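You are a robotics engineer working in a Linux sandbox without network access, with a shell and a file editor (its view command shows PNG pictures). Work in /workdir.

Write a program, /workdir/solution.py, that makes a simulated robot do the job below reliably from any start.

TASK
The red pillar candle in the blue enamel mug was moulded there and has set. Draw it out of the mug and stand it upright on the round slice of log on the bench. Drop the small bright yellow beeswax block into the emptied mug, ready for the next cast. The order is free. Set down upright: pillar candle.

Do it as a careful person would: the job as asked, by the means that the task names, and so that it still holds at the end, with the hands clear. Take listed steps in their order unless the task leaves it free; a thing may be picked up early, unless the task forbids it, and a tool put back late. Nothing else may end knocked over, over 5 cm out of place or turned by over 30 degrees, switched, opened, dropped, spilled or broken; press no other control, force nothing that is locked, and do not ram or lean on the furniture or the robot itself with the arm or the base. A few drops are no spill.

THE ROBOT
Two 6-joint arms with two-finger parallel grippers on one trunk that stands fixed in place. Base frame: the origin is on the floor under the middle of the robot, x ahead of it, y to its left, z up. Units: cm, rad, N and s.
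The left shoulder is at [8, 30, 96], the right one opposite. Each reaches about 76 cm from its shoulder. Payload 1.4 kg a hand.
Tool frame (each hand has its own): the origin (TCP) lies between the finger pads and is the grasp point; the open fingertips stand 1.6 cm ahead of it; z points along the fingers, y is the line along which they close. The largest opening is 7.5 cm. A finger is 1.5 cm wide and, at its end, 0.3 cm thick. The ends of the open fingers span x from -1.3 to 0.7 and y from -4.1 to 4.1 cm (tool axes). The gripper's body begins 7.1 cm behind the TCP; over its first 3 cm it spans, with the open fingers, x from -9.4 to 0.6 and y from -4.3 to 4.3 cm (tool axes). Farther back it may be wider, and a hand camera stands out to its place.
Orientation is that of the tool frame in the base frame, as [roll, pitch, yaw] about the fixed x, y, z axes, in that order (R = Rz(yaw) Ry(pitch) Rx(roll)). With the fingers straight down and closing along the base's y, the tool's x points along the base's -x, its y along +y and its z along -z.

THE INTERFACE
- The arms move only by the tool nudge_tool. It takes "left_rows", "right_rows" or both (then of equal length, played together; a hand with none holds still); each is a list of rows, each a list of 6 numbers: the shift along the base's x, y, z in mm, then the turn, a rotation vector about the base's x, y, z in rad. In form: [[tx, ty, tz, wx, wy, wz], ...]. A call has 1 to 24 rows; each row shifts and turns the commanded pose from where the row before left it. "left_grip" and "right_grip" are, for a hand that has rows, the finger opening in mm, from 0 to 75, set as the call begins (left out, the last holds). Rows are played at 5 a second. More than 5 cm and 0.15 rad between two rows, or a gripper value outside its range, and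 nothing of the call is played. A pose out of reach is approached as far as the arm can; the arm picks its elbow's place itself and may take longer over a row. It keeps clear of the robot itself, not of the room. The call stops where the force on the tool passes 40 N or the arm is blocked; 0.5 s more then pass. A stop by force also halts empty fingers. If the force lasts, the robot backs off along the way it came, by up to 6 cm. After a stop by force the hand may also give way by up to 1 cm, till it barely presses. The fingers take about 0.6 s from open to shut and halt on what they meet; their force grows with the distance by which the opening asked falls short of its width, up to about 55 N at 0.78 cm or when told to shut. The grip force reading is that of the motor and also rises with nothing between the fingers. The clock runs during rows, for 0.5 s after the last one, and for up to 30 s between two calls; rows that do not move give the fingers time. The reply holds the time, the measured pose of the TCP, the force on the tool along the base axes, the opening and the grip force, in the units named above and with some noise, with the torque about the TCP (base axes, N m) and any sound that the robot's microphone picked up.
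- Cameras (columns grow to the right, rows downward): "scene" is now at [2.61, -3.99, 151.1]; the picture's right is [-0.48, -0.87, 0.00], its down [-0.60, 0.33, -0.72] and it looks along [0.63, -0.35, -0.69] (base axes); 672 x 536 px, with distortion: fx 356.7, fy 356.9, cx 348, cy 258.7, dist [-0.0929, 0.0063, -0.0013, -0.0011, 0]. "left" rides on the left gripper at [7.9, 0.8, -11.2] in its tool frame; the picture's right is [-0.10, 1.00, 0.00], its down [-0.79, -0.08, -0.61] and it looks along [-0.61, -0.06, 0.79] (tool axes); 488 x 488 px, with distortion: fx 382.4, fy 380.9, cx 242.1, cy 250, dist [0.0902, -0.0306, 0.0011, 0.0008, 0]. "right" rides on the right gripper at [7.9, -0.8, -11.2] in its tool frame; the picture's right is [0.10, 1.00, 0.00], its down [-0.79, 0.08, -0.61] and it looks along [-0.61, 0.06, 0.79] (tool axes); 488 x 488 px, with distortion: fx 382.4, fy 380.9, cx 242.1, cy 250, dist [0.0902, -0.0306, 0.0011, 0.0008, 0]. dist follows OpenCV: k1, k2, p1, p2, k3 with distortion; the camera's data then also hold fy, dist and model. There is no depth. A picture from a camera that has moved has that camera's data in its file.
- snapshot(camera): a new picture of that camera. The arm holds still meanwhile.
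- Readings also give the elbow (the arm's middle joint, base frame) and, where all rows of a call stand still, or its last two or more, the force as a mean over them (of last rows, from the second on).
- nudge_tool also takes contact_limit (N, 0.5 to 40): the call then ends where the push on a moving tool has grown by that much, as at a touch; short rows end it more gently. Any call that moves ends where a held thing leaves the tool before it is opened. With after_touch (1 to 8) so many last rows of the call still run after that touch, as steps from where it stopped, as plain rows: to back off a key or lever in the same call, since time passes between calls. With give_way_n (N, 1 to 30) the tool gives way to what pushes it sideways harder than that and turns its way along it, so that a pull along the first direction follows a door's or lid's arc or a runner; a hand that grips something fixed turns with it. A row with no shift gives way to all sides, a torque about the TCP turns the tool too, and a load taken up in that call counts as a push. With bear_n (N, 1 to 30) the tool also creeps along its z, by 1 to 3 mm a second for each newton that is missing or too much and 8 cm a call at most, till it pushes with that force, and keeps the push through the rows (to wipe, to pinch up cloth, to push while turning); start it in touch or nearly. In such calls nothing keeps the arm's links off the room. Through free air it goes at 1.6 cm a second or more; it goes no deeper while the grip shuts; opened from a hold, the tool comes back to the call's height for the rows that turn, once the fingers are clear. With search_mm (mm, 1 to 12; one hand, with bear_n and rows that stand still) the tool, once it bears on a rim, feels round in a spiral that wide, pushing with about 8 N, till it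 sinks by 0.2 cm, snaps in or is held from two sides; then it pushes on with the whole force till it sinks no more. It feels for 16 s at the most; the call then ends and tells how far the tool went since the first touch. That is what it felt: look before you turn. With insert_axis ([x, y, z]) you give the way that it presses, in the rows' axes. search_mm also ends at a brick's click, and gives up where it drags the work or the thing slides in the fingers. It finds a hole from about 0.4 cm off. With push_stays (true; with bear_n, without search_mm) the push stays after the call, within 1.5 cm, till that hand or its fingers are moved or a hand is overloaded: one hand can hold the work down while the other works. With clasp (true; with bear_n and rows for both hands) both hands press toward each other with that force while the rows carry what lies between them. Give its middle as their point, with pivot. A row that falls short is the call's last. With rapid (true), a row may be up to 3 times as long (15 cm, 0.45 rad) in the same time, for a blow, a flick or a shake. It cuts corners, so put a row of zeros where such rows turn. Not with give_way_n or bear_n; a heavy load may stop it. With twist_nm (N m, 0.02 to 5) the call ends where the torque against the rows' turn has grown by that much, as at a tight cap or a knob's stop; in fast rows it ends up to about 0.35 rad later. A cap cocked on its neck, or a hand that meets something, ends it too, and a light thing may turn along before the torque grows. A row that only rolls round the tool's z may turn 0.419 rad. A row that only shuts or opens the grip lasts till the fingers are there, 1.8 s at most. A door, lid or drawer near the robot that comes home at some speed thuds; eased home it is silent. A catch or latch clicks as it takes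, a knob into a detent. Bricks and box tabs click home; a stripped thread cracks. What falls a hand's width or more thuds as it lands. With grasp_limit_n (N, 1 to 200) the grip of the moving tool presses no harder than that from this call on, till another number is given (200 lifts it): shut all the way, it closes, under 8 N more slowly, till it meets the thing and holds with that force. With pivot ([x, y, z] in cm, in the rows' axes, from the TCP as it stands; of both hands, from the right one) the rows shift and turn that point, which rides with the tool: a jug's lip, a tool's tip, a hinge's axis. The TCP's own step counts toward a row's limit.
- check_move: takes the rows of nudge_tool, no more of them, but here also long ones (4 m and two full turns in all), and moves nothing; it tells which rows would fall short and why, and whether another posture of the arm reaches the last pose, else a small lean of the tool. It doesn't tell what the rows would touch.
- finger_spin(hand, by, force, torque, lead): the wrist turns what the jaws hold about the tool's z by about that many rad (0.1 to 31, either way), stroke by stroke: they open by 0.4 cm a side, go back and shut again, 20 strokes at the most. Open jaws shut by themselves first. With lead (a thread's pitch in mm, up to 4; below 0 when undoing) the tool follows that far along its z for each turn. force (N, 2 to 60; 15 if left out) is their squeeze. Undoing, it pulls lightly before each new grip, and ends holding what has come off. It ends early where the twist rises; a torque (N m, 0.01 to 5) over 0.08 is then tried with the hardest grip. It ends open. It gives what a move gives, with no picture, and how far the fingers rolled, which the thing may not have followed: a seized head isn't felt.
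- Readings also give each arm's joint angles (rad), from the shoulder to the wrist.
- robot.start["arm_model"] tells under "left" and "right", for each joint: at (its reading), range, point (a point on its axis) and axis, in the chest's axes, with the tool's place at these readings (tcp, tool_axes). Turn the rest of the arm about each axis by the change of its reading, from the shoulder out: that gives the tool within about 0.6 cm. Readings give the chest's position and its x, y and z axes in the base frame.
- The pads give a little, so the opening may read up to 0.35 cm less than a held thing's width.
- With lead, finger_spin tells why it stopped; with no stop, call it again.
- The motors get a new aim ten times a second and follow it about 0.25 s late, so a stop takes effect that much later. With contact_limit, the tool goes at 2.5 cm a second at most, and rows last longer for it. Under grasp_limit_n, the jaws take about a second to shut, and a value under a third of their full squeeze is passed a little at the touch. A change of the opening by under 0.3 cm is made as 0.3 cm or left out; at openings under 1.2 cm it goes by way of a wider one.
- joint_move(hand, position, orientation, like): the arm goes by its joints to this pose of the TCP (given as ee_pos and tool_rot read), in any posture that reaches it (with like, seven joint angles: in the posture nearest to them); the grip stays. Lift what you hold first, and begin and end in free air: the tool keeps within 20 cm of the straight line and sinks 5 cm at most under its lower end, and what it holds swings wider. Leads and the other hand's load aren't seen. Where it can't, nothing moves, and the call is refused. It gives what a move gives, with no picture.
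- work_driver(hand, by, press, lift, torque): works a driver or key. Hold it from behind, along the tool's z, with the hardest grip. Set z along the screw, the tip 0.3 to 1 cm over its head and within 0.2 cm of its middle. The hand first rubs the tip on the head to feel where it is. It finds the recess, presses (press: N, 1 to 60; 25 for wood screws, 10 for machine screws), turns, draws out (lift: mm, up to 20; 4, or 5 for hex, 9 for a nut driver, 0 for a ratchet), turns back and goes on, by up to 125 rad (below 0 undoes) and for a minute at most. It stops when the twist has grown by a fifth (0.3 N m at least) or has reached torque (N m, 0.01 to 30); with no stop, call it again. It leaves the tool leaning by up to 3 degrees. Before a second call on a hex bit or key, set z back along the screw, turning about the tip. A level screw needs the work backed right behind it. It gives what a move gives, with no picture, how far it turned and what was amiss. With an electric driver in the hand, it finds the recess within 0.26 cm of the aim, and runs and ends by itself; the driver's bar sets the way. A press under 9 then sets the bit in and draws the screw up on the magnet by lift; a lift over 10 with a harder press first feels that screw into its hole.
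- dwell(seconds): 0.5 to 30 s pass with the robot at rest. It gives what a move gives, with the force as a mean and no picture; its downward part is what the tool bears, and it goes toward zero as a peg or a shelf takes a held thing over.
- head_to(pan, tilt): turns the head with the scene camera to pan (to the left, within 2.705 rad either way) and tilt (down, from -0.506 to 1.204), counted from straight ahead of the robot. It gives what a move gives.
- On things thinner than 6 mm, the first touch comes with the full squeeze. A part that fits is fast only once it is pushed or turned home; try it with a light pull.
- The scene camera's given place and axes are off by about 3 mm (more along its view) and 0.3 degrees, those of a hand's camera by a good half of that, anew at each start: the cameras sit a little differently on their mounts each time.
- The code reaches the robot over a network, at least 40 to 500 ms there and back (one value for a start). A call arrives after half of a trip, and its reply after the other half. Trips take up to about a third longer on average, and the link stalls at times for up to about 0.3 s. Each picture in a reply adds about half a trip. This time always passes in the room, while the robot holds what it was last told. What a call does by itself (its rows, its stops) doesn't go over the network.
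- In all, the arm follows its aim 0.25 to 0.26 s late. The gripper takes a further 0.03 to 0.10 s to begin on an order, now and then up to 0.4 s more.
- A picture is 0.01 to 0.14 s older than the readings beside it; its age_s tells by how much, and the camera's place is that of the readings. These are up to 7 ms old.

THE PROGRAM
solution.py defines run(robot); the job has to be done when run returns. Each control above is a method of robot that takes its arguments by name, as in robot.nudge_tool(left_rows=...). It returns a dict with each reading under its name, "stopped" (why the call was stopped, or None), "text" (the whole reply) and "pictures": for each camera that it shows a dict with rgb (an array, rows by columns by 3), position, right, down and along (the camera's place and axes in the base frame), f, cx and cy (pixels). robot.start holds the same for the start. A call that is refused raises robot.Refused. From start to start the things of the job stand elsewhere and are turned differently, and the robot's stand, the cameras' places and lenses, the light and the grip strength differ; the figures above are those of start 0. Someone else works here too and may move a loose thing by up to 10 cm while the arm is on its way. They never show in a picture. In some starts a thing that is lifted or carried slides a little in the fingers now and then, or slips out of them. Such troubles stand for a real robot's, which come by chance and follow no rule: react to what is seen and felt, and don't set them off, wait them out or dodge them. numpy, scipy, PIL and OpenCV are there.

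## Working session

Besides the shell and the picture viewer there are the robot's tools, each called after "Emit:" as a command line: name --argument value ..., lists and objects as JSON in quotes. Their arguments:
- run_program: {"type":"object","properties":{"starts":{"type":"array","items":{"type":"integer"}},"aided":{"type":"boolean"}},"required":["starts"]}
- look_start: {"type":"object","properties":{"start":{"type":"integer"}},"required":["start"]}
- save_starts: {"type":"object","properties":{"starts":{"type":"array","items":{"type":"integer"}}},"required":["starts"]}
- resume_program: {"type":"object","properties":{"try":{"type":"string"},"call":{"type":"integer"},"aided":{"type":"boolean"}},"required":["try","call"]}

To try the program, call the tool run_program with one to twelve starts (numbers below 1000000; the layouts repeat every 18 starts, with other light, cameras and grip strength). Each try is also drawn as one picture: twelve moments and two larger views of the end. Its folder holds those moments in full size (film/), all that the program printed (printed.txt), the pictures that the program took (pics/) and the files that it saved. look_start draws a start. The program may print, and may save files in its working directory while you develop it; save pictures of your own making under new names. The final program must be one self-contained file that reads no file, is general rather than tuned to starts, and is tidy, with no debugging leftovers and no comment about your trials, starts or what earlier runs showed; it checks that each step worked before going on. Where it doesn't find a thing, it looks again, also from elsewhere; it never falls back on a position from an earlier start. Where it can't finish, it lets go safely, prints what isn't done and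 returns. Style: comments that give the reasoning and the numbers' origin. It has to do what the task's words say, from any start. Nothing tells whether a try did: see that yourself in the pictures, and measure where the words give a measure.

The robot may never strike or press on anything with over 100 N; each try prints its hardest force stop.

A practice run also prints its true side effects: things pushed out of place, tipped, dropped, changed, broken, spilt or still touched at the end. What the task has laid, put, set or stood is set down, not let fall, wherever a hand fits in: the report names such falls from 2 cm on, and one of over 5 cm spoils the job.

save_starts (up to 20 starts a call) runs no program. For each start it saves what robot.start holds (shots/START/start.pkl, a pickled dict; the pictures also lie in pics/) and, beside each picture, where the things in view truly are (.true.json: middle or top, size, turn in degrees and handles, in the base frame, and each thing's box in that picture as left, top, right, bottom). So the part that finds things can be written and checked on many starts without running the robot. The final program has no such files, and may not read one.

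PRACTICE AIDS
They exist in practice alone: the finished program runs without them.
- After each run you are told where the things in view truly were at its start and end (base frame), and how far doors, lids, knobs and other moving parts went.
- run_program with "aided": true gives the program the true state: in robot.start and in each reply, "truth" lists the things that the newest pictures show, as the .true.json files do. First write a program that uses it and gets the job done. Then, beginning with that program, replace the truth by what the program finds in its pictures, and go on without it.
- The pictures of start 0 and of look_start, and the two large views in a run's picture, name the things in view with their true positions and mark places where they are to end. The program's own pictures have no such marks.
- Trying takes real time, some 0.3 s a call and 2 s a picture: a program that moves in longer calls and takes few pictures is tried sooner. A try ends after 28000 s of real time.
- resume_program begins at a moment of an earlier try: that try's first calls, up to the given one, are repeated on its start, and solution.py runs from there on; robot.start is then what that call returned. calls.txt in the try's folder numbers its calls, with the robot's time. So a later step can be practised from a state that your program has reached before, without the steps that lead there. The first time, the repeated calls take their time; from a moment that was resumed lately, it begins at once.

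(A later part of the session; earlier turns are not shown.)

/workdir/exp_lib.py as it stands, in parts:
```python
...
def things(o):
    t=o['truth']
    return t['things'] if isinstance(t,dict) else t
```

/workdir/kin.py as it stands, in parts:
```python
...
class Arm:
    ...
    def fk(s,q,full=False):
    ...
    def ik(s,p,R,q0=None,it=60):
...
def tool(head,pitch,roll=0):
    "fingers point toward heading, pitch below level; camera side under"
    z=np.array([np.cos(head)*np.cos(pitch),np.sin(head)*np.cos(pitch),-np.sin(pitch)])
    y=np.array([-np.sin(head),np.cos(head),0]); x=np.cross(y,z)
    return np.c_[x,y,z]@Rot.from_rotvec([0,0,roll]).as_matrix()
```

View /workdir/pics/z.png

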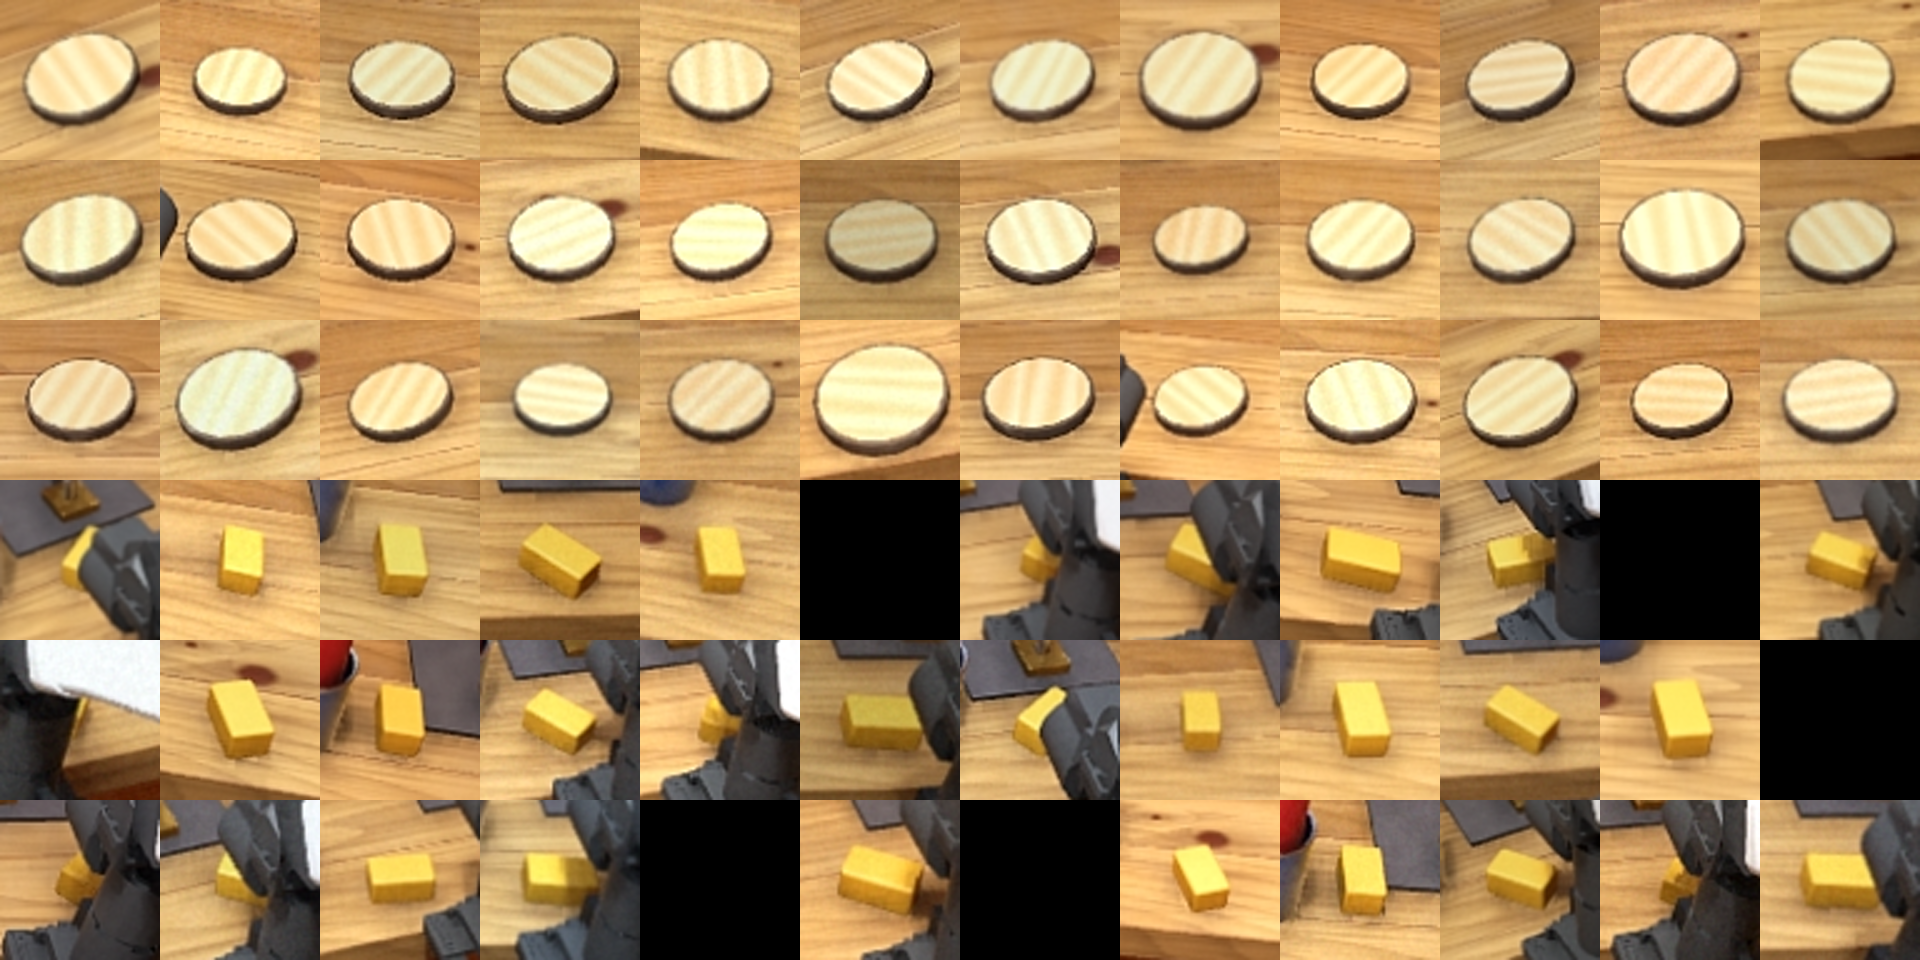

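```bash
cd /workdir; cat > t3.py <<'EOF'
from kin import *
import re
np.set_printoptions(precision=3,suppress=True,linewidth=150)
d=pickle.load(open('shots/0/start.pkl','rb'));A=Arm(d,'right')
L=open('runs/004_start0/printed.txt').read().split('\n')
for i,l in enumerate(L):
    if l.startswith('   meas') and 'stopped' not in L[i-1]:
        v=[np.array(x.replace(',',' ').split(),float) for x in re.findall(r'\[([^\]]*)\]',L[i-1])[:3]]
        q=np.array(re.findall(r'\[([^\]]*)\]',l)[1].split(','),float)[A.idx]
        p,R,pts,axs=A.fk(q,True)
        qc,e=A.ik(p-v[1],Rot.from_rotvec(np.radians(v[2])).as_matrix().T@R,q)
        Jz=np.cross(axs,p-[1.2,0,0]-pts)[:,2]
        print(qc-q,Jz, (Jz*4.1/100/(qc-q))[1:4])
p,R,pts,axs=A.fk(A.at,True)
u=pts[2]-pts[1];f=pts[3]-pts[2]
print(np.linalg.norm(u),np.linalg.norm(f),A.at[2]-np.arccos(u@f/np.linalg.norm(u)/np.linalg.norm(f)))
A.rng[2,0]=0.5
for z in (102,104,105,110,113.5):
  row=[]
  for pitch in (-5,0,5,10,15,20,25,30):
    q=None;ok=0
    for r in np.arange(50,82,.25):
        q,e=A.ik(np.array([6+r,-30,z]),tool(0,np.radians(pitch)),q)
        if e<0.03: ok=r
        elif ok: break
    row.append(f'{pitch}:{ok:.1f}')
  print(z,row)
A.rng[:,0]+=[.05,.05,0,.05,.05,.05];A.rng[:,1]-=.05
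for dl in (0,20,40,60,75,90):
  row=[]
  for pitch in (40,45,50,55,60,65,70,75,80,85):
    q=None;ok=0
    for r in np.arange(36,72,.5):
        q,e=A.ik(np.array([6+r,-30,94.2]),tool(np.radians(dl),np.radians(pitch)),q)
        if e<0.03: ok=r
        elif ok: break
    row.append(f'{pitch}:{ok:.1f}')
  print('delta',dl,row)
EOF
python3 t3.py
```

```text
[-0.001 -0.002 -0.012  0.006 -0.005 -0.005] [  0.    -50.595 -44.957 -21.636  -0.022   0.169] [1194.846  148.679 -152.876]
[ 0.    -0.012 -0.012 -0.001 -0.002 -0.005] [  0.    -50.618 -44.98  -21.592  -0.022   0.167] [ 176.526  151.09  1445.7  ]
[ 0.    -0.022 -0.01  -0.011  0.001 -0.005] [  0.    -50.592 -44.954 -21.548  -0.023   0.169] [ 96.101 186.335  77.422]
[ 0.001 -0.03  -0.008 -0.024  0.001 -0.005] [  0.    -50.578 -44.992 -21.539  -0.026   0.168] [ 67.995 233.179  36.85 ]
[ 0.003 -0.033 -0.009 -0.045  0.006 -0.003] [  0.    -50.45  -44.993 -21.494  -0.022   0.157] [ 61.917 215.312  19.714]
[ 0.003 -0.037 -0.01  -0.063  0.008 -0.002] [  0.    -50.435 -45.029 -21.512  -0.022   0.16 ] [ 56.086 182.006  14.043]
[ 0.002 -0.041 -0.011 -0.08  -0.    -0.003] [  0.    -50.416 -45.01  -21.512  -0.001   0.154] [ 50.551 167.923  10.995]
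[ 0.004 -0.038 -0.016 -0.095  0.006  0.   ] [  0.    -50.377 -45.101 -21.557  -0.021   0.158] [ 53.971 118.721   9.331]
[ 0.003 -0.039 -0.024 -0.101  0.007  0.   ] [  0.    -50.397 -45.173 -21.593  -0.021   0.16 ] [52.526 76.998  8.792]
[ 0.002 -0.039 -0.03  -0.099  0.004  0.001] [  0.    -50.494 -45.321 -21.679  -0.008   0.153] [53.186 61.504  8.968]
[ 0.003 -0.043 -0.031 -0.086  0.002  0.   ] [  0.    -50.764 -45.824 -21.789  -0.004   0.159] [48.232 60.257 10.351]
26.397765056913435 25.214650503229276 0.2403955278566503
102 ['-5:76.8', '0:76.0', '5:75.0', '10:73.8', '15:72.5', '20:70.8', '25:68.8', '30:66.8']
104 ['-5:76.2', '0:75.5', '5:74.5', '10:73.2', '15:71.8', '20:70.0', '25:68.0', '30:65.8']
105 ['-5:76.2', '0:75.2', '5:74.2', '10:73.0', '15:71.2', '20:69.5', '25:67.5', '30:65.2']
110 ['-5:74.8', '0:73.8', '5:72.2', '10:70.8', '15:69.0', '20:66.8', '25:64.5', '30:62.0']
113.5 ['-5:73.5', '0:72.2', '5:70.8', '10:68.8', '15:66.8', '20:64.5', '25:62.0', '30:59.2']
delta 0 ['40:65.5', '45:63.5', '50:61.0', '55:59.0', '60:56.5', '65:54.0', '70:52.0', '75:49.5', '80:47.5', '85:44.5']
delta 20 ['40:64.5', '45:62.5', '50:60.5', '55:58.0', '60:56.0', '65:54.0', '70:51.5', '75:49.5', '80:47.5', '85:44.5']
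delta 40 ['40:61.5', '45:60.0', '50:58.0', '55:56.0', '60:54.5', '65:52.5', '70:51.0', '75:49.0', '80:47.0', '85:45.0']
delta 60 ['40:56.5', '45:55.0', '50:54.0', '55:53.0', '60:52.0', '65:51.0', '70:49.5', '75:48.5', '80:46.5', '85:45.0']
delta 75 ['40:51.0', '45:50.5', '50:50.0', '55:49.5', '60:49.0', '65:48.5', '70:47.5', '75:47.0', '80:46.0', '85:45.5']
delta 90 ['40:36.0', '45:39.5', '50:41.5', '55:43.0', '60:43.5', '65:44.5', '70:45.0', '75:45.0', '80:45.5', '85:45.5']
```

```bash
cd /workdir; mkdir -p src; cat > src/a_head.py <<'EOF'
"""Draw the candle out of its mug, stand it on the log slice, drop the wax block into the mug.

The program works in rounds. Each round swings the arms out of the way, finds the things in
the head camera's picture and does the one step that their state calls for. So every step is
checked by the next round, and a thing that slipped or was moved is simply taken again.
Close to a thing the hand's own camera guides the fingers. Units: cm, rad, N, base frame.
"""
import itertools
from dataclasses import dataclass

import cv2
import numpy as np
from scipy.optimize import least_squares
from scipy.spatial.transform import Rotation

# Measures of the room and the things.
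BENCH = 92.0
CANDLE_RADIUS, CANDLE_HEIGHT = 3.2, 14.0
CANDLE_WEIGHT = 4.1                    # N: 450 cm3 of wax at 0.93 g/cm3
MUG_RADIUS, MUG_HEIGHT, MUG_FLOOR = 4.1, 8.5, 0.6
LOG_RADIUS, LOG_HEIGHT = 5.0, 1.4
BLOCK = np.array([6.0, 3.6, 3.0])
BLOCK_WEIGHT = 0.6                     # N: 65 cm3 of wax
RIM = BENCH + MUG_HEIGHT

UP = np.array([0.0, 0.0, 1.0])
OPEN = 7.5


class Setback(Exception):
    """A step did not go as meant; the next round looks afresh."""


def turn(vector):
    return Rotation.from_rotvec(vector).as_matrix()


def turn_between(first, second):
    """The rotation vector that takes one orientation into another."""
    return Rotation.from_matrix(second @ first.T).as_rotvec()


def level(heading):
    return np.array([np.cos(heading), np.sin(heading), 0.0])


def tool(heading, pitch):
    """Tool axes: fingers toward heading and pitch below level, jaws level, camera underneath."""
    z = np.cos(pitch) * level(heading) - np.sin(pitch) * UP
    y = level(heading + np.pi / 2)
    return np.column_stack([np.cross(y, z), y, z])


def at_height(place, z):
    return np.array([place[0], place[1], z], float)


def apart(first, second):
    """Distance seen from above."""
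    return float(np.hypot(first[0] - second[0], first[1] - second[1]))


def wrap(angle, period=2 * np.pi):
    return (angle + period / 2) % period - period / 2
EOF
cat > src/b_arm.py <<'EOF'


# ---------------------------------------------------------------------------- the arms

# N m per rad, from the sag under a known weight: the three wrist joints are the soft ones.
STIFFNESS = np.array([80.0, 80.0, 80.0, 10.0, 10.0, 10.0])


def hand_balls(width):
    """The hand as balls (x, y, z, radius) in the tool frame, with the jaws this far open."""
    half = width / 2
    balls = [(9.2, 0, -12.1, 1.8), (6, 0, -12, 1.2), (3, 0, -12, 1.2),     # camera and stalk
             (-4.4, 0, -13, 3.2), (-4.4, 0, -18, 3.2), (-4.4, 0, -23, 3.5),  # wrist
             (-1, 0, -8.3, 1.6)]                                           # body's underside
    for side in (-1, 1):
        balls += [(0.2, side * (half + 0.2), 1.2, 0.5), (0, side * (half + 0.5), -1.5, 0.7),
                  (-0.6, side * (half + 1.4), -5.5, 1.3), (-8, side * (half + 1.4), -6.5, 1.5),
                  (-1, side * 3, -8.3, 1.6)]
    return np.array(balls, float)


class Arm:
    """One arm, steered in joint space.

    The joints are springs: the candle's weight pulls the hand some 5 cm and 8 degrees below its
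    command. So the command is the wanted posture, plus the sag under the load, plus a trim that
    is learnt from the readings and takes up friction.
    """

    def __init__(self, robot, side):
        self.robot, self.side = robot, side
        model = robot.start["arm_model"][side]
        chest = np.array(robot.start["chest position"])
        self.used = [i for i, axis in enumerate(model["axis"]) if np.any(axis)]
        self.zero = np.array(model["at"])[self.used]
        self.points = np.array(model["point"])[self.used] + chest
        self.axes = np.array(model["axis"])[self.used]
        self.axes /= np.linalg.norm(self.axes, axis=1, keepdims=True)
        self.tcp = np.array(model["tcp"]) + chest
        self.frame = Rotation.from_matrix(np.array(model["tool_axes"]).T).as_matrix()
        self.base = self.points[0]

        # Stay 0.05 rad off the stops, and keep the elbow bent by 0.25 rad: that costs 0.4 cm of
        # reach and leaves room for the sag's correction.
        self.low, self.high = np.array(model["range"])[self.used].T + [[0.05], [-0.05]]
        upper, fore = np.diff(self.points[1:4], axis=0)
        bend = np.arccos(upper @ fore / np.linalg.norm(upper) / np.linalg.norm(fore))
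        self.low[2] = self.zero[2] - bend + 0.25

        self.reading = robot.start
        self.restart()

    def restart(self):
        """Take the measured pose as the commanded one, as the robot does after a stop."""
        self.posture = self.joints()
        self.command = self.forward(self.posture)
        self.trim, self.load = np.zeros(6), 0.0

    def joints(self):
        return np.array(self.reading[self.side + "_joint angles"])[self.used]

    def pose(self):
        return (np.array(self.reading[self.side + "_ee_pos"]),
                Rotation.from_euler("xyz", self.reading[self.side + "_tool_rot"]).as_matrix())

    def width(self):
        return self.reading[self.side + "_width"]

    def heading_to(self, place):
        return float(np.arctan2(place[1] - self.base[1], place[0] - self.base[0]))

    def chain(self, posture):
        """The tool's place and axes, and every joint's point and axis."""
        turns = turn(self.axes * (posture - self.zero)[:, None])
        frame, shift, points, axes = np.eye(3), np.zeros(3), [], []
        for point, axis, step in zip(self.points, self.axes, turns):
            points.append(frame @ point + shift)
            axes.append(frame @ axis)
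            frame = frame @ step
            shift = points[-1] - frame @ point
        return frame @ self.tcp + shift, frame @ self.frame, np.array(points), np.array(axes)

    def forward(self, posture):
        return self.chain(posture)[:2]

    def solve(self, place, frame, seed=None):
        """The posture for a pose (damped least squares), or None if it is out of reach."""
        posture = np.clip(self.zero if seed is None else seed, self.low, self.high)
        best = np.inf
        for _ in range(40):
            now, axes_now, points, axes = self.chain(posture)
            miss = np.r_[place - now, 20 * turn_between(axes_now, frame)]   # 1 rad counts 20 cm
            size = np.linalg.norm(miss)
            if size < 0.03:
                return posture
            if size > 0.99 * best:
                break
            best = size
            slope = np.vstack([np.cross(axes, now - points).T, 20 * axes.T])
            step = np.linalg.solve(slope.T @ slope + 0.3 * np.eye(6), slope.T @ miss)
            posture = np.clip(posture + step / max(1, np.abs(step).max() / 0.5), self.low, self.high)
        return None

    def sag(self, posture, load):
        place, _, points, axes = self.chain(posture)
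        return load * np.cross(axes, place - points)[:, 2] / 100 / STIFFNESS

    def play(self, path, load=None, trim=None, grip=None):
        """Run through postures, one a row, while load and trim change evenly to new values."""
        load = self.load if load is None else load
        trim = self.trim if trim is None else trim
        rows = []
        for share, posture in zip(np.linspace(0, 1, len(path) + 1)[1:], path):
            offset = (self.sag(posture, self.load + share * (load - self.load))
                      + self.trim + share * (trim - self.trim))
            place, frame = self.forward(posture + offset)
            row = np.r_[10 * (place - self.command[0]), turn_between(self.command[1], frame)]
            # A row may hold 5 cm and 0.15 rad.
            parts = int(max(np.linalg.norm(row[:3]) / 48, np.linalg.norm(row[3:]) / 0.145)) + 1
            rows += [(row / parts).tolist()] * parts
            self.command = place, frame
        self.posture, self.load, self.trim = path[-1], load, trim
        extra = {} if grip is None else {self.side + "_grip": 10 * grip}
        for first in range(0, len(rows), 24):
            self.reading = self.robot.nudge_tool(**{self.side + "_rows": rows[first:first + 24]},
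                                                 **extra)
            if self.reading["stopped"]:
                self.restart()
                raise Setback(self.reading["stopped"])

    @staticmethod
    def shares(count):
        """Fractions of a way for its rows, easing in and out so that nothing swings."""
        even = np.linspace(0, 1, int(count) + 3)[1:]
        return (even + (1 - np.cos(np.pi * even)) / 2) / 2

    def arc(self, start, end):
        """Postures along the joints' own way, at about 15 cm and 0.5 rad a second."""
        (first, first_frame), (last, last_frame) = self.forward(start), self.forward(end)
        count = max(np.linalg.norm(last - first) / 3, np.abs(end - start).max() / 0.12,
                    np.linalg.norm(turn_between(first_frame, last_frame)) / 0.1)
        return [start + share * (end - start) for share in self.shares(count)]

    def line(self, place, frame=None, step=1.5, start=None):
        """Postures along a straight line of the tool, or None if some are out of reach."""
        path = [self.posture if start is None else start]
        first, first_frame = self.forward(path[0])
        swing = np.zeros(3) if frame is None else turn_between(first_frame, frame)
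        count = max(np.linalg.norm(place - first) / step, np.linalg.norm(swing) / 0.07)
        for share in self.shares(count):
            path.append(self.solve(first + share * (place - first),
                                   turn(share * swing) @ first_frame, path[-1]))
            if path[-1] is None:
                return None
        return path[1:]

    def glide(self, place, frame=None, step=1.5, **changes):
        path = self.line(place, frame, step)
        if path is None:
            raise Setback("a pose is out of the %s arm's reach" % self.side)
        self.play(path, **changes)

    def miss(self):
        """Shift and turn that lead from the measured pose to the wanted one."""
        (place, frame), (now, now_frame) = self.forward(self.posture), self.forward(self.joints())
        return place - now, turn_between(now_frame, frame)

    def settle(self, within=0.25, tries=4):
        """Trim the command until the readings show the wanted pose."""
        for _ in range(tries):
            shift, swing = self.miss()
            if np.linalg.norm(shift) < within and np.linalg.norm(swing) < 0.08 * within:
                return
            # The cap keeps a blocked hand from winding up to more than a few newtons.
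            trim = np.clip(self.trim + 0.85 * (self.posture - self.joints()), -0.07, 0.07)
            self.play([self.posture] * 2, trim=trim)

    def relax(self):
        """Command the arm to where it is, so that it presses on nothing and won't spring."""
        self.play([self.joints()] * 2, load=0.0, trim=np.zeros(6))

    def grip(self, width):
        """Set the jaws and wait for them: up to 0.5 s till they begin and 0.6 s on the way."""
        self.play([self.posture] * 4, grip=width)

    def look(self):
        return View(self.robot.snapshot(camera=self.side)["pictures"][self.side])
EOF
python3 - <<'EOF'
exec(open('/workdir/src/a_head.py').read()+open('/workdir/src/b_arm.py').read())
import pickle,time
np.set_printoptions(precision=2,suppress=True,linewidth=150)
class R: pass
for s in (0,1):
  r=R(); r.start=pickle.load(open(f'/workdir/shots/{s}/start.pkl','rb'))
  A=Arm(r,'right'); print(A.low,A.high)
  q=A.solve(at_height(A.base+32*level(-0.6),108),tool(-0.6,np.radians(45)))
  print(q)
  for qq in A.arc(A.posture,q):
    p,F,pts,_=A.chain(qq); b=hand_balls(7.5); w=b[:,:3]@F.T+p
    low=w[:,2]-b[:,3]<93
    print(p,pts[2],(w[low,0]+b[low,3]).max() if low.any() else None)
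t=time.time();n=0;bad=0
for i in range(300):
    q=A.low+(A.high-A.low)*np.random.rand(6); q[0]*=.3; q[1]=np.random.uniform(-.4,1.4); q[2]=np.random.uniform(.5,2.4); q[4]=np.random.uniform(.6,2.5); q[5]*=.6
    p,F=A.forward(q)
    if F[2,2]>0.3: continue
    n+=1; bad+=A.solve(p,F) is None
print(n,bad,(time.time()-t)/n)
EOF
```

```text
[-2.53 -1.49  0.49 -1.49  0.08 -2.01] [2.97 2.01 3.   1.49 3.06 2.01]
[-0.6  -0.31  1.84  0.83  1.57  0.  ]
[ 31.25 -31.03  89.21] [ 11.03 -30.17 122.23] 32.01493843139712
[ 32.13 -32.23  90.35] [ 10.13 -30.32 122.32] 33.005203742314464
[ 33.06 -33.79  91.85] [  9.01 -30.4  122.39] 34.08769272187967
[ 33.88 -35.7   93.69] [  7.75 -30.34 122.41] 35.26028012280756
[ 34.47 -37.85  95.83] [  6.41 -30.1  122.36] None
[ 34.73 -40.1   98.16] [  5.09 -29.68 122.24] None
[ 34.63 -42.29 100.55] [  3.88 -29.09 122.05] None
[ 34.22 -44.26 102.87] [  2.84 -28.4  121.82] None
[ 33.63 -45.91 104.96] [  2.   -27.69 121.57] None
[ 32.98 -47.18 106.69] [  1.38 -27.05 121.33] None
[ 32.41 -48.07 108.  ] [  0.96 -26.54 121.13] None
[-2.53 -1.49  0.49 -1.49  0.08 -2.01] [2.97 2.01 3.   1.49 3.06 2.01]
[-0.6  -0.31  1.84  0.83  1.57 -0.  ]
[ 39.94 -31.15  89.52] [ 18.86 -30.48 120.05] 40.71131013474736
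[ 40.1 -32.7  91. ] [ 17.4  -30.94 120.64] 40.97614072412377
[ 40.11 -34.6   92.83] [ 15.55 -31.33 121.26] 41.14455159896225
[ 39.86 -36.77  94.94] [ 13.39 -31.51 121.8 ] None
[ 39.28 -39.05  97.21] [ 11.05 -31.4  122.19] None
[ 38.37 -41.29  99.53] [  8.68 -30.96 122.38] None
[ 37.19 -43.33 101.77] [  6.45 -30.21 122.35] None
[ 35.86 -45.06 103.82] [  4.51 -29.27 122.13] None
[ 34.53 -46.42 105.57] [  2.93 -28.26 121.8 ] None
[ 33.33 -47.42 106.98] [  1.75 -27.32 121.44] None
[ 32.4  -48.09 108.  ] [  0.94 -26.56 121.11] None
222 0 0.0008048087626964123
```

```bash
cd /workdir; cat > src/d_plan.py <<'EOF'


# ---------------------------------------------------------------------------- planning

GRIP_DEPTH = 0.8      # the candle's axis lies this far behind the TCP, well onto the pads
CARRY_LOW = 96.0      # the carried candle's foot: 1 cm over the block, 2.6 cm over the log
CARRY_HIGH = RIM + 1.7
TRAVEL_FLOOR = 101.0  # a travelling hand stays above the mug, the jar and the tools on the bench


def clearance(place, frame, width, posts):
    """Least gap from the hand to upright cylinders (x, y, radius, top)."""
    balls = hand_balls(width)
    centres = balls[:, :3] @ frame.T + place
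    gap = np.inf
    for x, y, radius, top in posts:
        beside = np.maximum(np.hypot(centres[:, 0] - x, centres[:, 1] - y) - radius, 0)
        gap = min(gap, np.min(np.hypot(beside, np.maximum(centres[:, 2] - top, 0)) - balls[:, 3]))
    return gap


def headroom(place, frame, width=OPEN, tips=True):
    """Height of the hand's lowest point, with or without the fingers' front halves."""
    balls = hand_balls(width)
    balls = balls if tips else balls[balls[:, 2] < -3]
    return np.min(balls[:, :3] @ frame[2] + place[2] - balls[:, 3])


def crowding(poses, scene, skip=()):
    """A cost for hand poses close to the bench or to things; infinite where they would touch."""
    cost = 0.0
    for place, frame in poses:
        gap = min(clearance(place, frame, OPEN, scene.posts(skip)),
                  headroom(place, frame, tips=False) - BENCH - 0.5)
        if gap < 0.4:
            return np.inf
        cost = max(cost, 2 * max(0, 2.5 - gap) ** 2 + 6 * scene.unknown_near(place, frame))
    return cost


def candle_grip(foot, heading, pitch, below):
    """The hand's pose on a candle that stands at foot, held so far below its top."""
    return foot + (CANDLE_HEIGHT - below) * UP + GRIP_DEPTH * level(heading), tool(heading, pitch)


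def backed_off(pose, distance):
    """A candle grip drawn back and a little up, which keeps the camera off the bench."""
    place, frame = pose
    back = -at_height(frame[:, 2], 0) / np.hypot(*frame[:2, 2])
    return place + distance * (back + 0.25 * UP), frame


def carry_route(start, end, mug):
    """Places of the candle's foot on its way: high only where it has to clear the mug."""
    route = []
    for share in np.linspace(0, 1, int(apart(start, end) / 1.5) + 2):
        spot = start + share * (end - start)
        beyond = apart(spot, mug) - (MUG_RADIUS + CANDLE_RADIUS + 1.5)
        route.append(at_height(spot, np.clip(CARRY_HIGH - 2 * beyond, CARRY_LOW, CARRY_HIGH)))
    return route


@dataclass
class Carry:
    cost: float
    arm: Arm
    pitch: float
    below: float
    headings: tuple
    target: np.ndarray


def plan_carry(arms, scene, start, target):
    """The best way for one arm to take the candle from start to target, or None.

    The candle stays upright, so one pitch has to serve all the way. A flat hand reaches farthest,
    but its camera hangs just over the bench; 25 degrees is comfortable, 6 the least that clears.
    """
    route = carry_route(start, target, scene.mug)
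    best = None
    for arm, pitch, below in itertools.product(arms, (25, 20, 16, 12, 9, 6), (3.3, 2.3)):
        cost = (25 - pitch) ** 2 / 30 + 2 * (3.3 - below)
        pitch, headings = np.radians(pitch), []
        for foot, above in ((start, route[0]), (target, route[-1])):
            options = [(np.inf, 0.0)]
            for swerve in (0, 0.2, -0.2, 0.4, -0.4):
                if best and cost + 12 * swerve ** 2 >= best.cost:
                    break
                heading = arm.heading_to(foot) + swerve
                # The extra 0.5 cm is room for the hand camera's corrections.
                grip = candle_grip(foot, heading, pitch, below)
                if arm.solve(*candle_grip(above + 0.5 * level(heading), heading, pitch, below)) is None:
                    continue
                near = crowding([backed_off(grip, d) for d in (0, 4, 8)], scene, ("candle", "rim"))
                options.append((near + 12 * swerve ** 2, heading))
            extra, heading = min(options)
            cost += extra
            headings.append(heading)
        if cost < (best.cost if best else np.inf):
            turning = np.linspace(*headings, len(route))
            if all(arm.solve(*candle_grip(spot, heading, pitch, below)) is not None
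                   for spot, heading in zip(route, turning)):
                best = Carry(cost, arm, pitch, below, tuple(headings), target)
    return best


def plan_candle(arms, scene):
    """Straight onto the log if one arm does that with ease, else by way of a free spot.

    The mug and the log can each lie at the limit of a different arm. Then one arm stands the
    candle on the bench between the shoulders, and the other takes it on in the next round.
    """
    goal = at_height(scene.log, BENCH + LOG_HEIGHT)
    best = plan_carry(arms, scene, scene.candle, goal)
    detour = 14.0
    if best and best.cost < detour:
        return best
    spots = scene.free_spots(CANDLE_RADIUS + 2.5, skip=("candle",))
    spots.sort(key=lambda spot: max(apart(spot, arm.base) for arm in arms))
    for spot in [spot for spot in spots if apart(spot, scene.candle) > 5][:4]:
        first = plan_carry(arms, scene, scene.candle, spot)
        second = first and plan_carry(arms, scene, spot, goal)
        if second and (best is None or first.cost + second.cost + detour < best.cost):
            first.cost += second.cost + detour
            best = first
    return best


@dataclass
class Pick:
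    cost: float
    arm: Arm
    axis: int             # the block's axis along which the jaws close
    pitch: float
    place: np.ndarray
    frame: np.ndarray
    drop_pitch: float = 0.0
    lay: tuple = None     # the hand's pose that lays the block down anew, if it has to be turned


def block_grip(block, frame):
    """Where the TCP goes on the block for these tool axes."""
    ahead = level(np.arctan2(-frame[0, 1], frame[1, 1]))
    length = np.abs(ahead @ block.frame) @ BLOCK
    height = np.abs(block.frame[2]) @ BLOCK
    # Toward the far end, so that most of the block hangs below the fingers when they level out.
    place = block.centre + max(0, length / 2 - 1.8) * ahead + (height / 2 - 1.2) * UP
    floor = block.centre[2] - height / 2
    return place + max(0, floor + 0.45 - headroom(place, frame)) * UP


def block_picks(arms, scene, block):
    """All the grips that reach the block."""
    for arm, axis, sign in itertools.product(arms, range(3), (1, -1)):
        across = sign * block.frame[:, axis]
        heading = np.arctan2(-across[0], across[1])
        aside = wrap(heading - arm.heading_to(block.centre))
        if abs(across[2]) > 0.5 or abs(aside) > 1.65 or apart(block.centre, arm.base) > 72:
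            continue
        # Across the arm's line the reach is short; leaning the jaws by 11 degrees adds 4 cm.
        for lean, pitch in itertools.product((0, 0.2), np.radians(range(35, 81, 5))):
            frame = turn(-np.sign(aside) * lean * -level(heading)) @ tool(heading, pitch)
            place = block_grip(block, frame)
            spare = 0.6 * level(arm.heading_to(place))
            if any(arm.solve(place + spare + rise * UP, frame) is None for rise in (0, 2)):
                continue
            near = crowding([(place - d * frame[:, 2], frame) for d in (0, 3, 7)], scene, ("block",))
            if near < np.inf:
                yield Pick(near + 20 * lean + abs(aside), arm, axis, pitch, place, frame)


def plan_drop(arms, scene, block):
    """The grip that brings the block most nearly end first over the mug, or None.

    Lying flat, the block's diagonal is 7.0 cm and the mug's bore about 7.4 cm, so it could jam.
    Taken steeply and offered with a flat hand, it hangs at the difference of the two pitches.
    """
    best = None
    for pick in block_picks(arms, scene, block):
        long_axis = pick.frame.T @ block.frame[:, 0]
        heading = pick.arm.heading_to(scene.mug)
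        for pitch in np.radians((9, 13, 18, 25)):
            frame = tool(heading, pitch)
            slope = np.degrees(np.arcsin(min(1, abs(frame[2] @ long_axis))))
            cost = (pick.cost + max(0, 65 - slope) ** 2 / 40
                    + crowding([(at_height(scene.mug, RIM + 1.8), frame)], scene, ("block", "rim")))
            if (slope > 33 and cost < (best.cost if best else np.inf)
                    and pick.arm.solve(at_height(scene.mug, RIM + 6) + level(heading), frame) is not None):
                best = Pick(cost, pick.arm, pick.axis, pick.pitch, pick.place, pick.frame, pitch)
    return best


def plan_block(arms, scene):
    """Straight into the mug if the block lies well, else first turned or drawn nearer."""
    block = scene.block
    best = plan_drop(arms, scene, block)
    detour = 14.0
    if best and best.cost < detour + 4:
        return best
    picks = sorted(block_picks(arms, scene, block),
                   key=lambda pick: pick.cost + abs(pick.pitch - 0.9))[:12]
    spots = scene.free_spots(4.5, skip=("block",))
    spots = [spot for spot in spots if 3 < apart(spot, block.centre) < 14]
    spots.sort(key=lambda spot: min(apart(spot, arm.base) for arm in arms)
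               + 0.3 * apart(spot, block.centre))
    for spot, angle in itertools.product([block.centre] + spots[:2], (0, 0.5, -0.5, 0.9, -0.9)):
        swing = turn(angle * UP)
        laid = Block(at_height(spot, block.centre[2]), swing @ block.frame)
        then = plan_drop(arms, scene, laid)
        for pick in picks if then else ():
            place, frame = laid.centre + swing @ (pick.place - block.centre), swing @ pick.frame
            cost = then.cost + pick.cost + detour + crowding([(place, frame)], scene, ("block",))
            if (cost < (best.cost if best else np.inf)
                    and pick.arm.solve(place + 2 * UP, frame) is not None):
                best = Pick(cost, pick.arm, pick.axis, pick.pitch, pick.place, pick.frame,
                            lay=(place, frame))
    return best
EOF
cat > src/c_stub.py <<'EOF'

class View:
    def __init__(self,p): self.p=p
@dataclass
class Block:
    centre: np.ndarray
    frame: np.ndarray
@dataclass
class Scene:
    candle: np.ndarray
    mug: np.ndarray
    log: np.ndarray
    block: Block
    edge: float
    def posts(self, skip=()):
        posts={"log":[(*self.log[:2],LOG_RADIUS,BENCH+LOG_HEIGHT)],
               "mug":[(*self.mug[:2],MUG_RADIUS,RIM-2.5)], "rim":[(*self.mug[:2],MUG_RADIUS,RIM)],
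               "candle":[(*self.candle[:2],CANDLE_RADIUS,self.candle[2]+CANDLE_HEIGHT+1)]}
        if self.block:
            b=self.block; top=b.centre[2]+np.abs(b.frame[2])@BLOCK/2
            posts["block"]=[(*(b.centre+s*b.frame[:,0])[:2],2.3,top) for s in (-1.5,1.5)]
        return [p for n,l in posts.items() if n not in skip for p in l]
    def unknown_near(self,place,frame): return 0
    def free_spots(self,radius,skip=()):
        return [np.array([x,y,BENCH]) for x in np.arange(self.edge+radius,75,2) for y in np.arange(-40,16,2)
                if all(apart((x,y),p)>p[2]+radius for p in self.posts(skip))]
def truth_scene(things,edge):
    T={t['name']:t for t in things if t['centre'][2]>85}
    c=np.array(T['pillar candle']['centre'])-[0,0,7]
    m=T['enamel mug']; mug=np.array(m['centre'])-1.93*level(np.radians(m['yaw']))
    b=T.get('beeswax block')
    blk=b and Block(np.array(b['centre']),turn(np.radians(b['yaw'])*UP))
    return Scene(c,at_height(mug,92),at_height(T['plain log slice']['centre'],92),blk,edge)
EOF
cat > t4.py <<'EOF'
exec(''.join(open(f'/workdir/src/{n}.py').read() for n in ('a_head','b_arm','c_stub','d_plan')))
import pickle,time,json
np.set_printoptions(precision=1,suppress=True,linewidth=150)
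class R: pass
for s in range(18):
  r=R(); r.start=pickle.load(open(f'/workdir/shots/{s}/start.pkl','rb'))
  arms=[Arm(r,'left'),Arm(r,'right')]
  sc=truth_scene(json.load(open(f'shots/{s}/pics/000_scene.true.json'))['things'],45 if s==0 else 55 if s in (1,3,13,17) else 50)
  t=time.time();out=f'{s}: '
  for i in range(3):
    p=plan_candle(arms,sc)
    if p is None: out+='NONE';break
    out+=f'{p.arm.side[0]} c={p.cost:.0f} p={np.degrees(p.pitch):.0f} b={p.below} sw={np.degrees([p.headings[0]-p.arm.heading_to(sc.candle),p.headings[1]-p.arm.heading_to(p.target)])} to {p.target[:2]}; '
    sc.candle=p.target
    if apart(p.target,sc.log)<1: break
  out+=' || '
  for i in range(2):
   if sc.block:
    p=plan_block(arms,sc)
    if p is None: out+='NONE';break
    out+=f'{p.arm.side[0]} c={p.cost:.0f} ax{p.axis} p={np.degrees(p.pitch):.0f} lean={np.degrees(np.arcsin(p.frame[2,1])):.0f} drop={np.degrees(p.drop_pitch):.0f} '
    if not p.lay: break
    sw=p.lay[1]@p.frame.T; sc.block=Block(p.lay[0]+sw@(sc.block.centre-p.place),sw@sc.block.frame)
    out+=f'lay {sc.block.centre[:2]} {np.degrees(turn_between(p.frame,p.lay[1]))[2]:.0f}; '
  print(out,f'{time.time()-t:.1f}s')
EOF
python3 t4.py
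```

```text
0: r c=0 p=25 b=3.3 sw=[0. 0.] to [59.9 -5.5];  || r c=6 ax1 p=65 lean=0 drop=13  0.2s
1: r c=33 p=9 b=3.3 sw=[0. 0.] to [62.7  8. ]; l c=6 p=12 b=3.3 sw=[0. 0.] to [74.  16.6];  || NONE 2.0s
2: r c=18 p=16 b=3.3 sw=[0. 0.] to [55.7  0. ]; l c=1 p=20 b=3.3 sw=[0. 0.] to [69.4 11.8];  || r c=19 ax1 p=50 lean=0 drop=0 lay [ 54.5 -22. ] 0; r c=3 ax1 p=70 lean=0 drop=13  2.4s
3: l c=6 p=12 b=3.3 sw=[0. 0.] to [63.7 16.9];  || r c=15 ax1 p=55 lean=0 drop=9  0.1s
4: r c=22 p=6 b=2.3 sw=[-11.5   0. ] to [58.8  9.8];  || r c=15 ax1 p=55 lean=0 drop=13  1.2s
5: r c=1 p=20 b=3.3 sw=[0. 0.] to [66.1 -0.7];  || r c=17 ax0 p=50 lean=0 drop=0 lay [ 54.4 -36.8] -52; r c=3 ax1 p=70 lean=0 drop=13  1.2s
6: r c=14 p=25 b=3.3 sw=[0. 0.] to [55.7  0. ]; l c=0 p=25 b=3.3 sw=[0. 0.] to [67.3  8.7];  || r c=10 ax1 p=60 lean=0 drop=13  0.8s
7: r c=0 p=25 b=3.3 sw=[0. 0.] to [59.4  3.8];  || r c=18 ax1 p=50 lean=0 drop=0 lay [ 54.5 -32. ] -52; r c=3 ax1 p=70 lean=0 drop=13  1.2s
8: l c=9 p=9 b=3.3 sw=[0. 0.] to [67.9 13.4];  || r c=17 ax0 p=50 lean=0 drop=0 lay [ 54.5 -28. ] -52; r c=3 ax1 p=70 lean=0 drop=13  1.2s
9: r c=25 p=25 b=3.3 sw=[0. 0.] to [55.7  0. ]; l c=11 p=9 b=2.3 sw=[0. 0.] to [71.1  3. ];  || r c=17 ax0 p=50 lean=0 drop=0 lay [ 54.5 -32. ] -52; r c=3 ax1 p=70 lean=0 drop=13  2.5s
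10: r c=0 p=25 b=3.3 sw=[0. 0.] to [60.2  5.1];  ||  0.1s
11: r c=0 p=25 b=3.3 sw=[0. 0.] to [55.6  1.8];  || r c=15 ax1 p=55 lean=0 drop=13  0.2s
12: r c=17 p=25 b=3.3 sw=[0. 0.] to [55.7  0. ]; l c=3 p=16 b=3.3 sw=[0. 0.] to [70.4  9.6];  || r c=10 ax1 p=60 lean=0 drop=13  1.1s
13: l c=6 p=12 b=3.3 sw=[0. 0.] to [65.5 28.4];  || NONE 1.2s
14: r c=9 p=9 b=3.3 sw=[0. 0.] to [64.4 11. ];  || NONE 1.1s
15: r c=0 p=25 b=3.3 sw=[0. 0.] to [59.  -1.4];  || r c=10 ax1 p=60 lean=0 drop=13  0.2s
16: r c=14 p=25 b=3.3 sw=[0. 0.] to [55.7  0. ]; l c=0 p=25 b=3.3 sw=[0. 0.] to [67.4 10.2];  || r c=6 ax1 p=65 lean=0 drop=13  0.8s
17: r c=40 p=6 b=3.3 sw=[0. 0.] to [60.7  0. ]; l c=3 p=16 b=3.3 sw=[0. 0.] to [70.4  6.5];  || r c=29 ax0 p=50 lean=0 drop=0 lay [ 59.5 -28. ] -52; r c=15 ax1 p=55 lean=0 drop=13  2.1s
```

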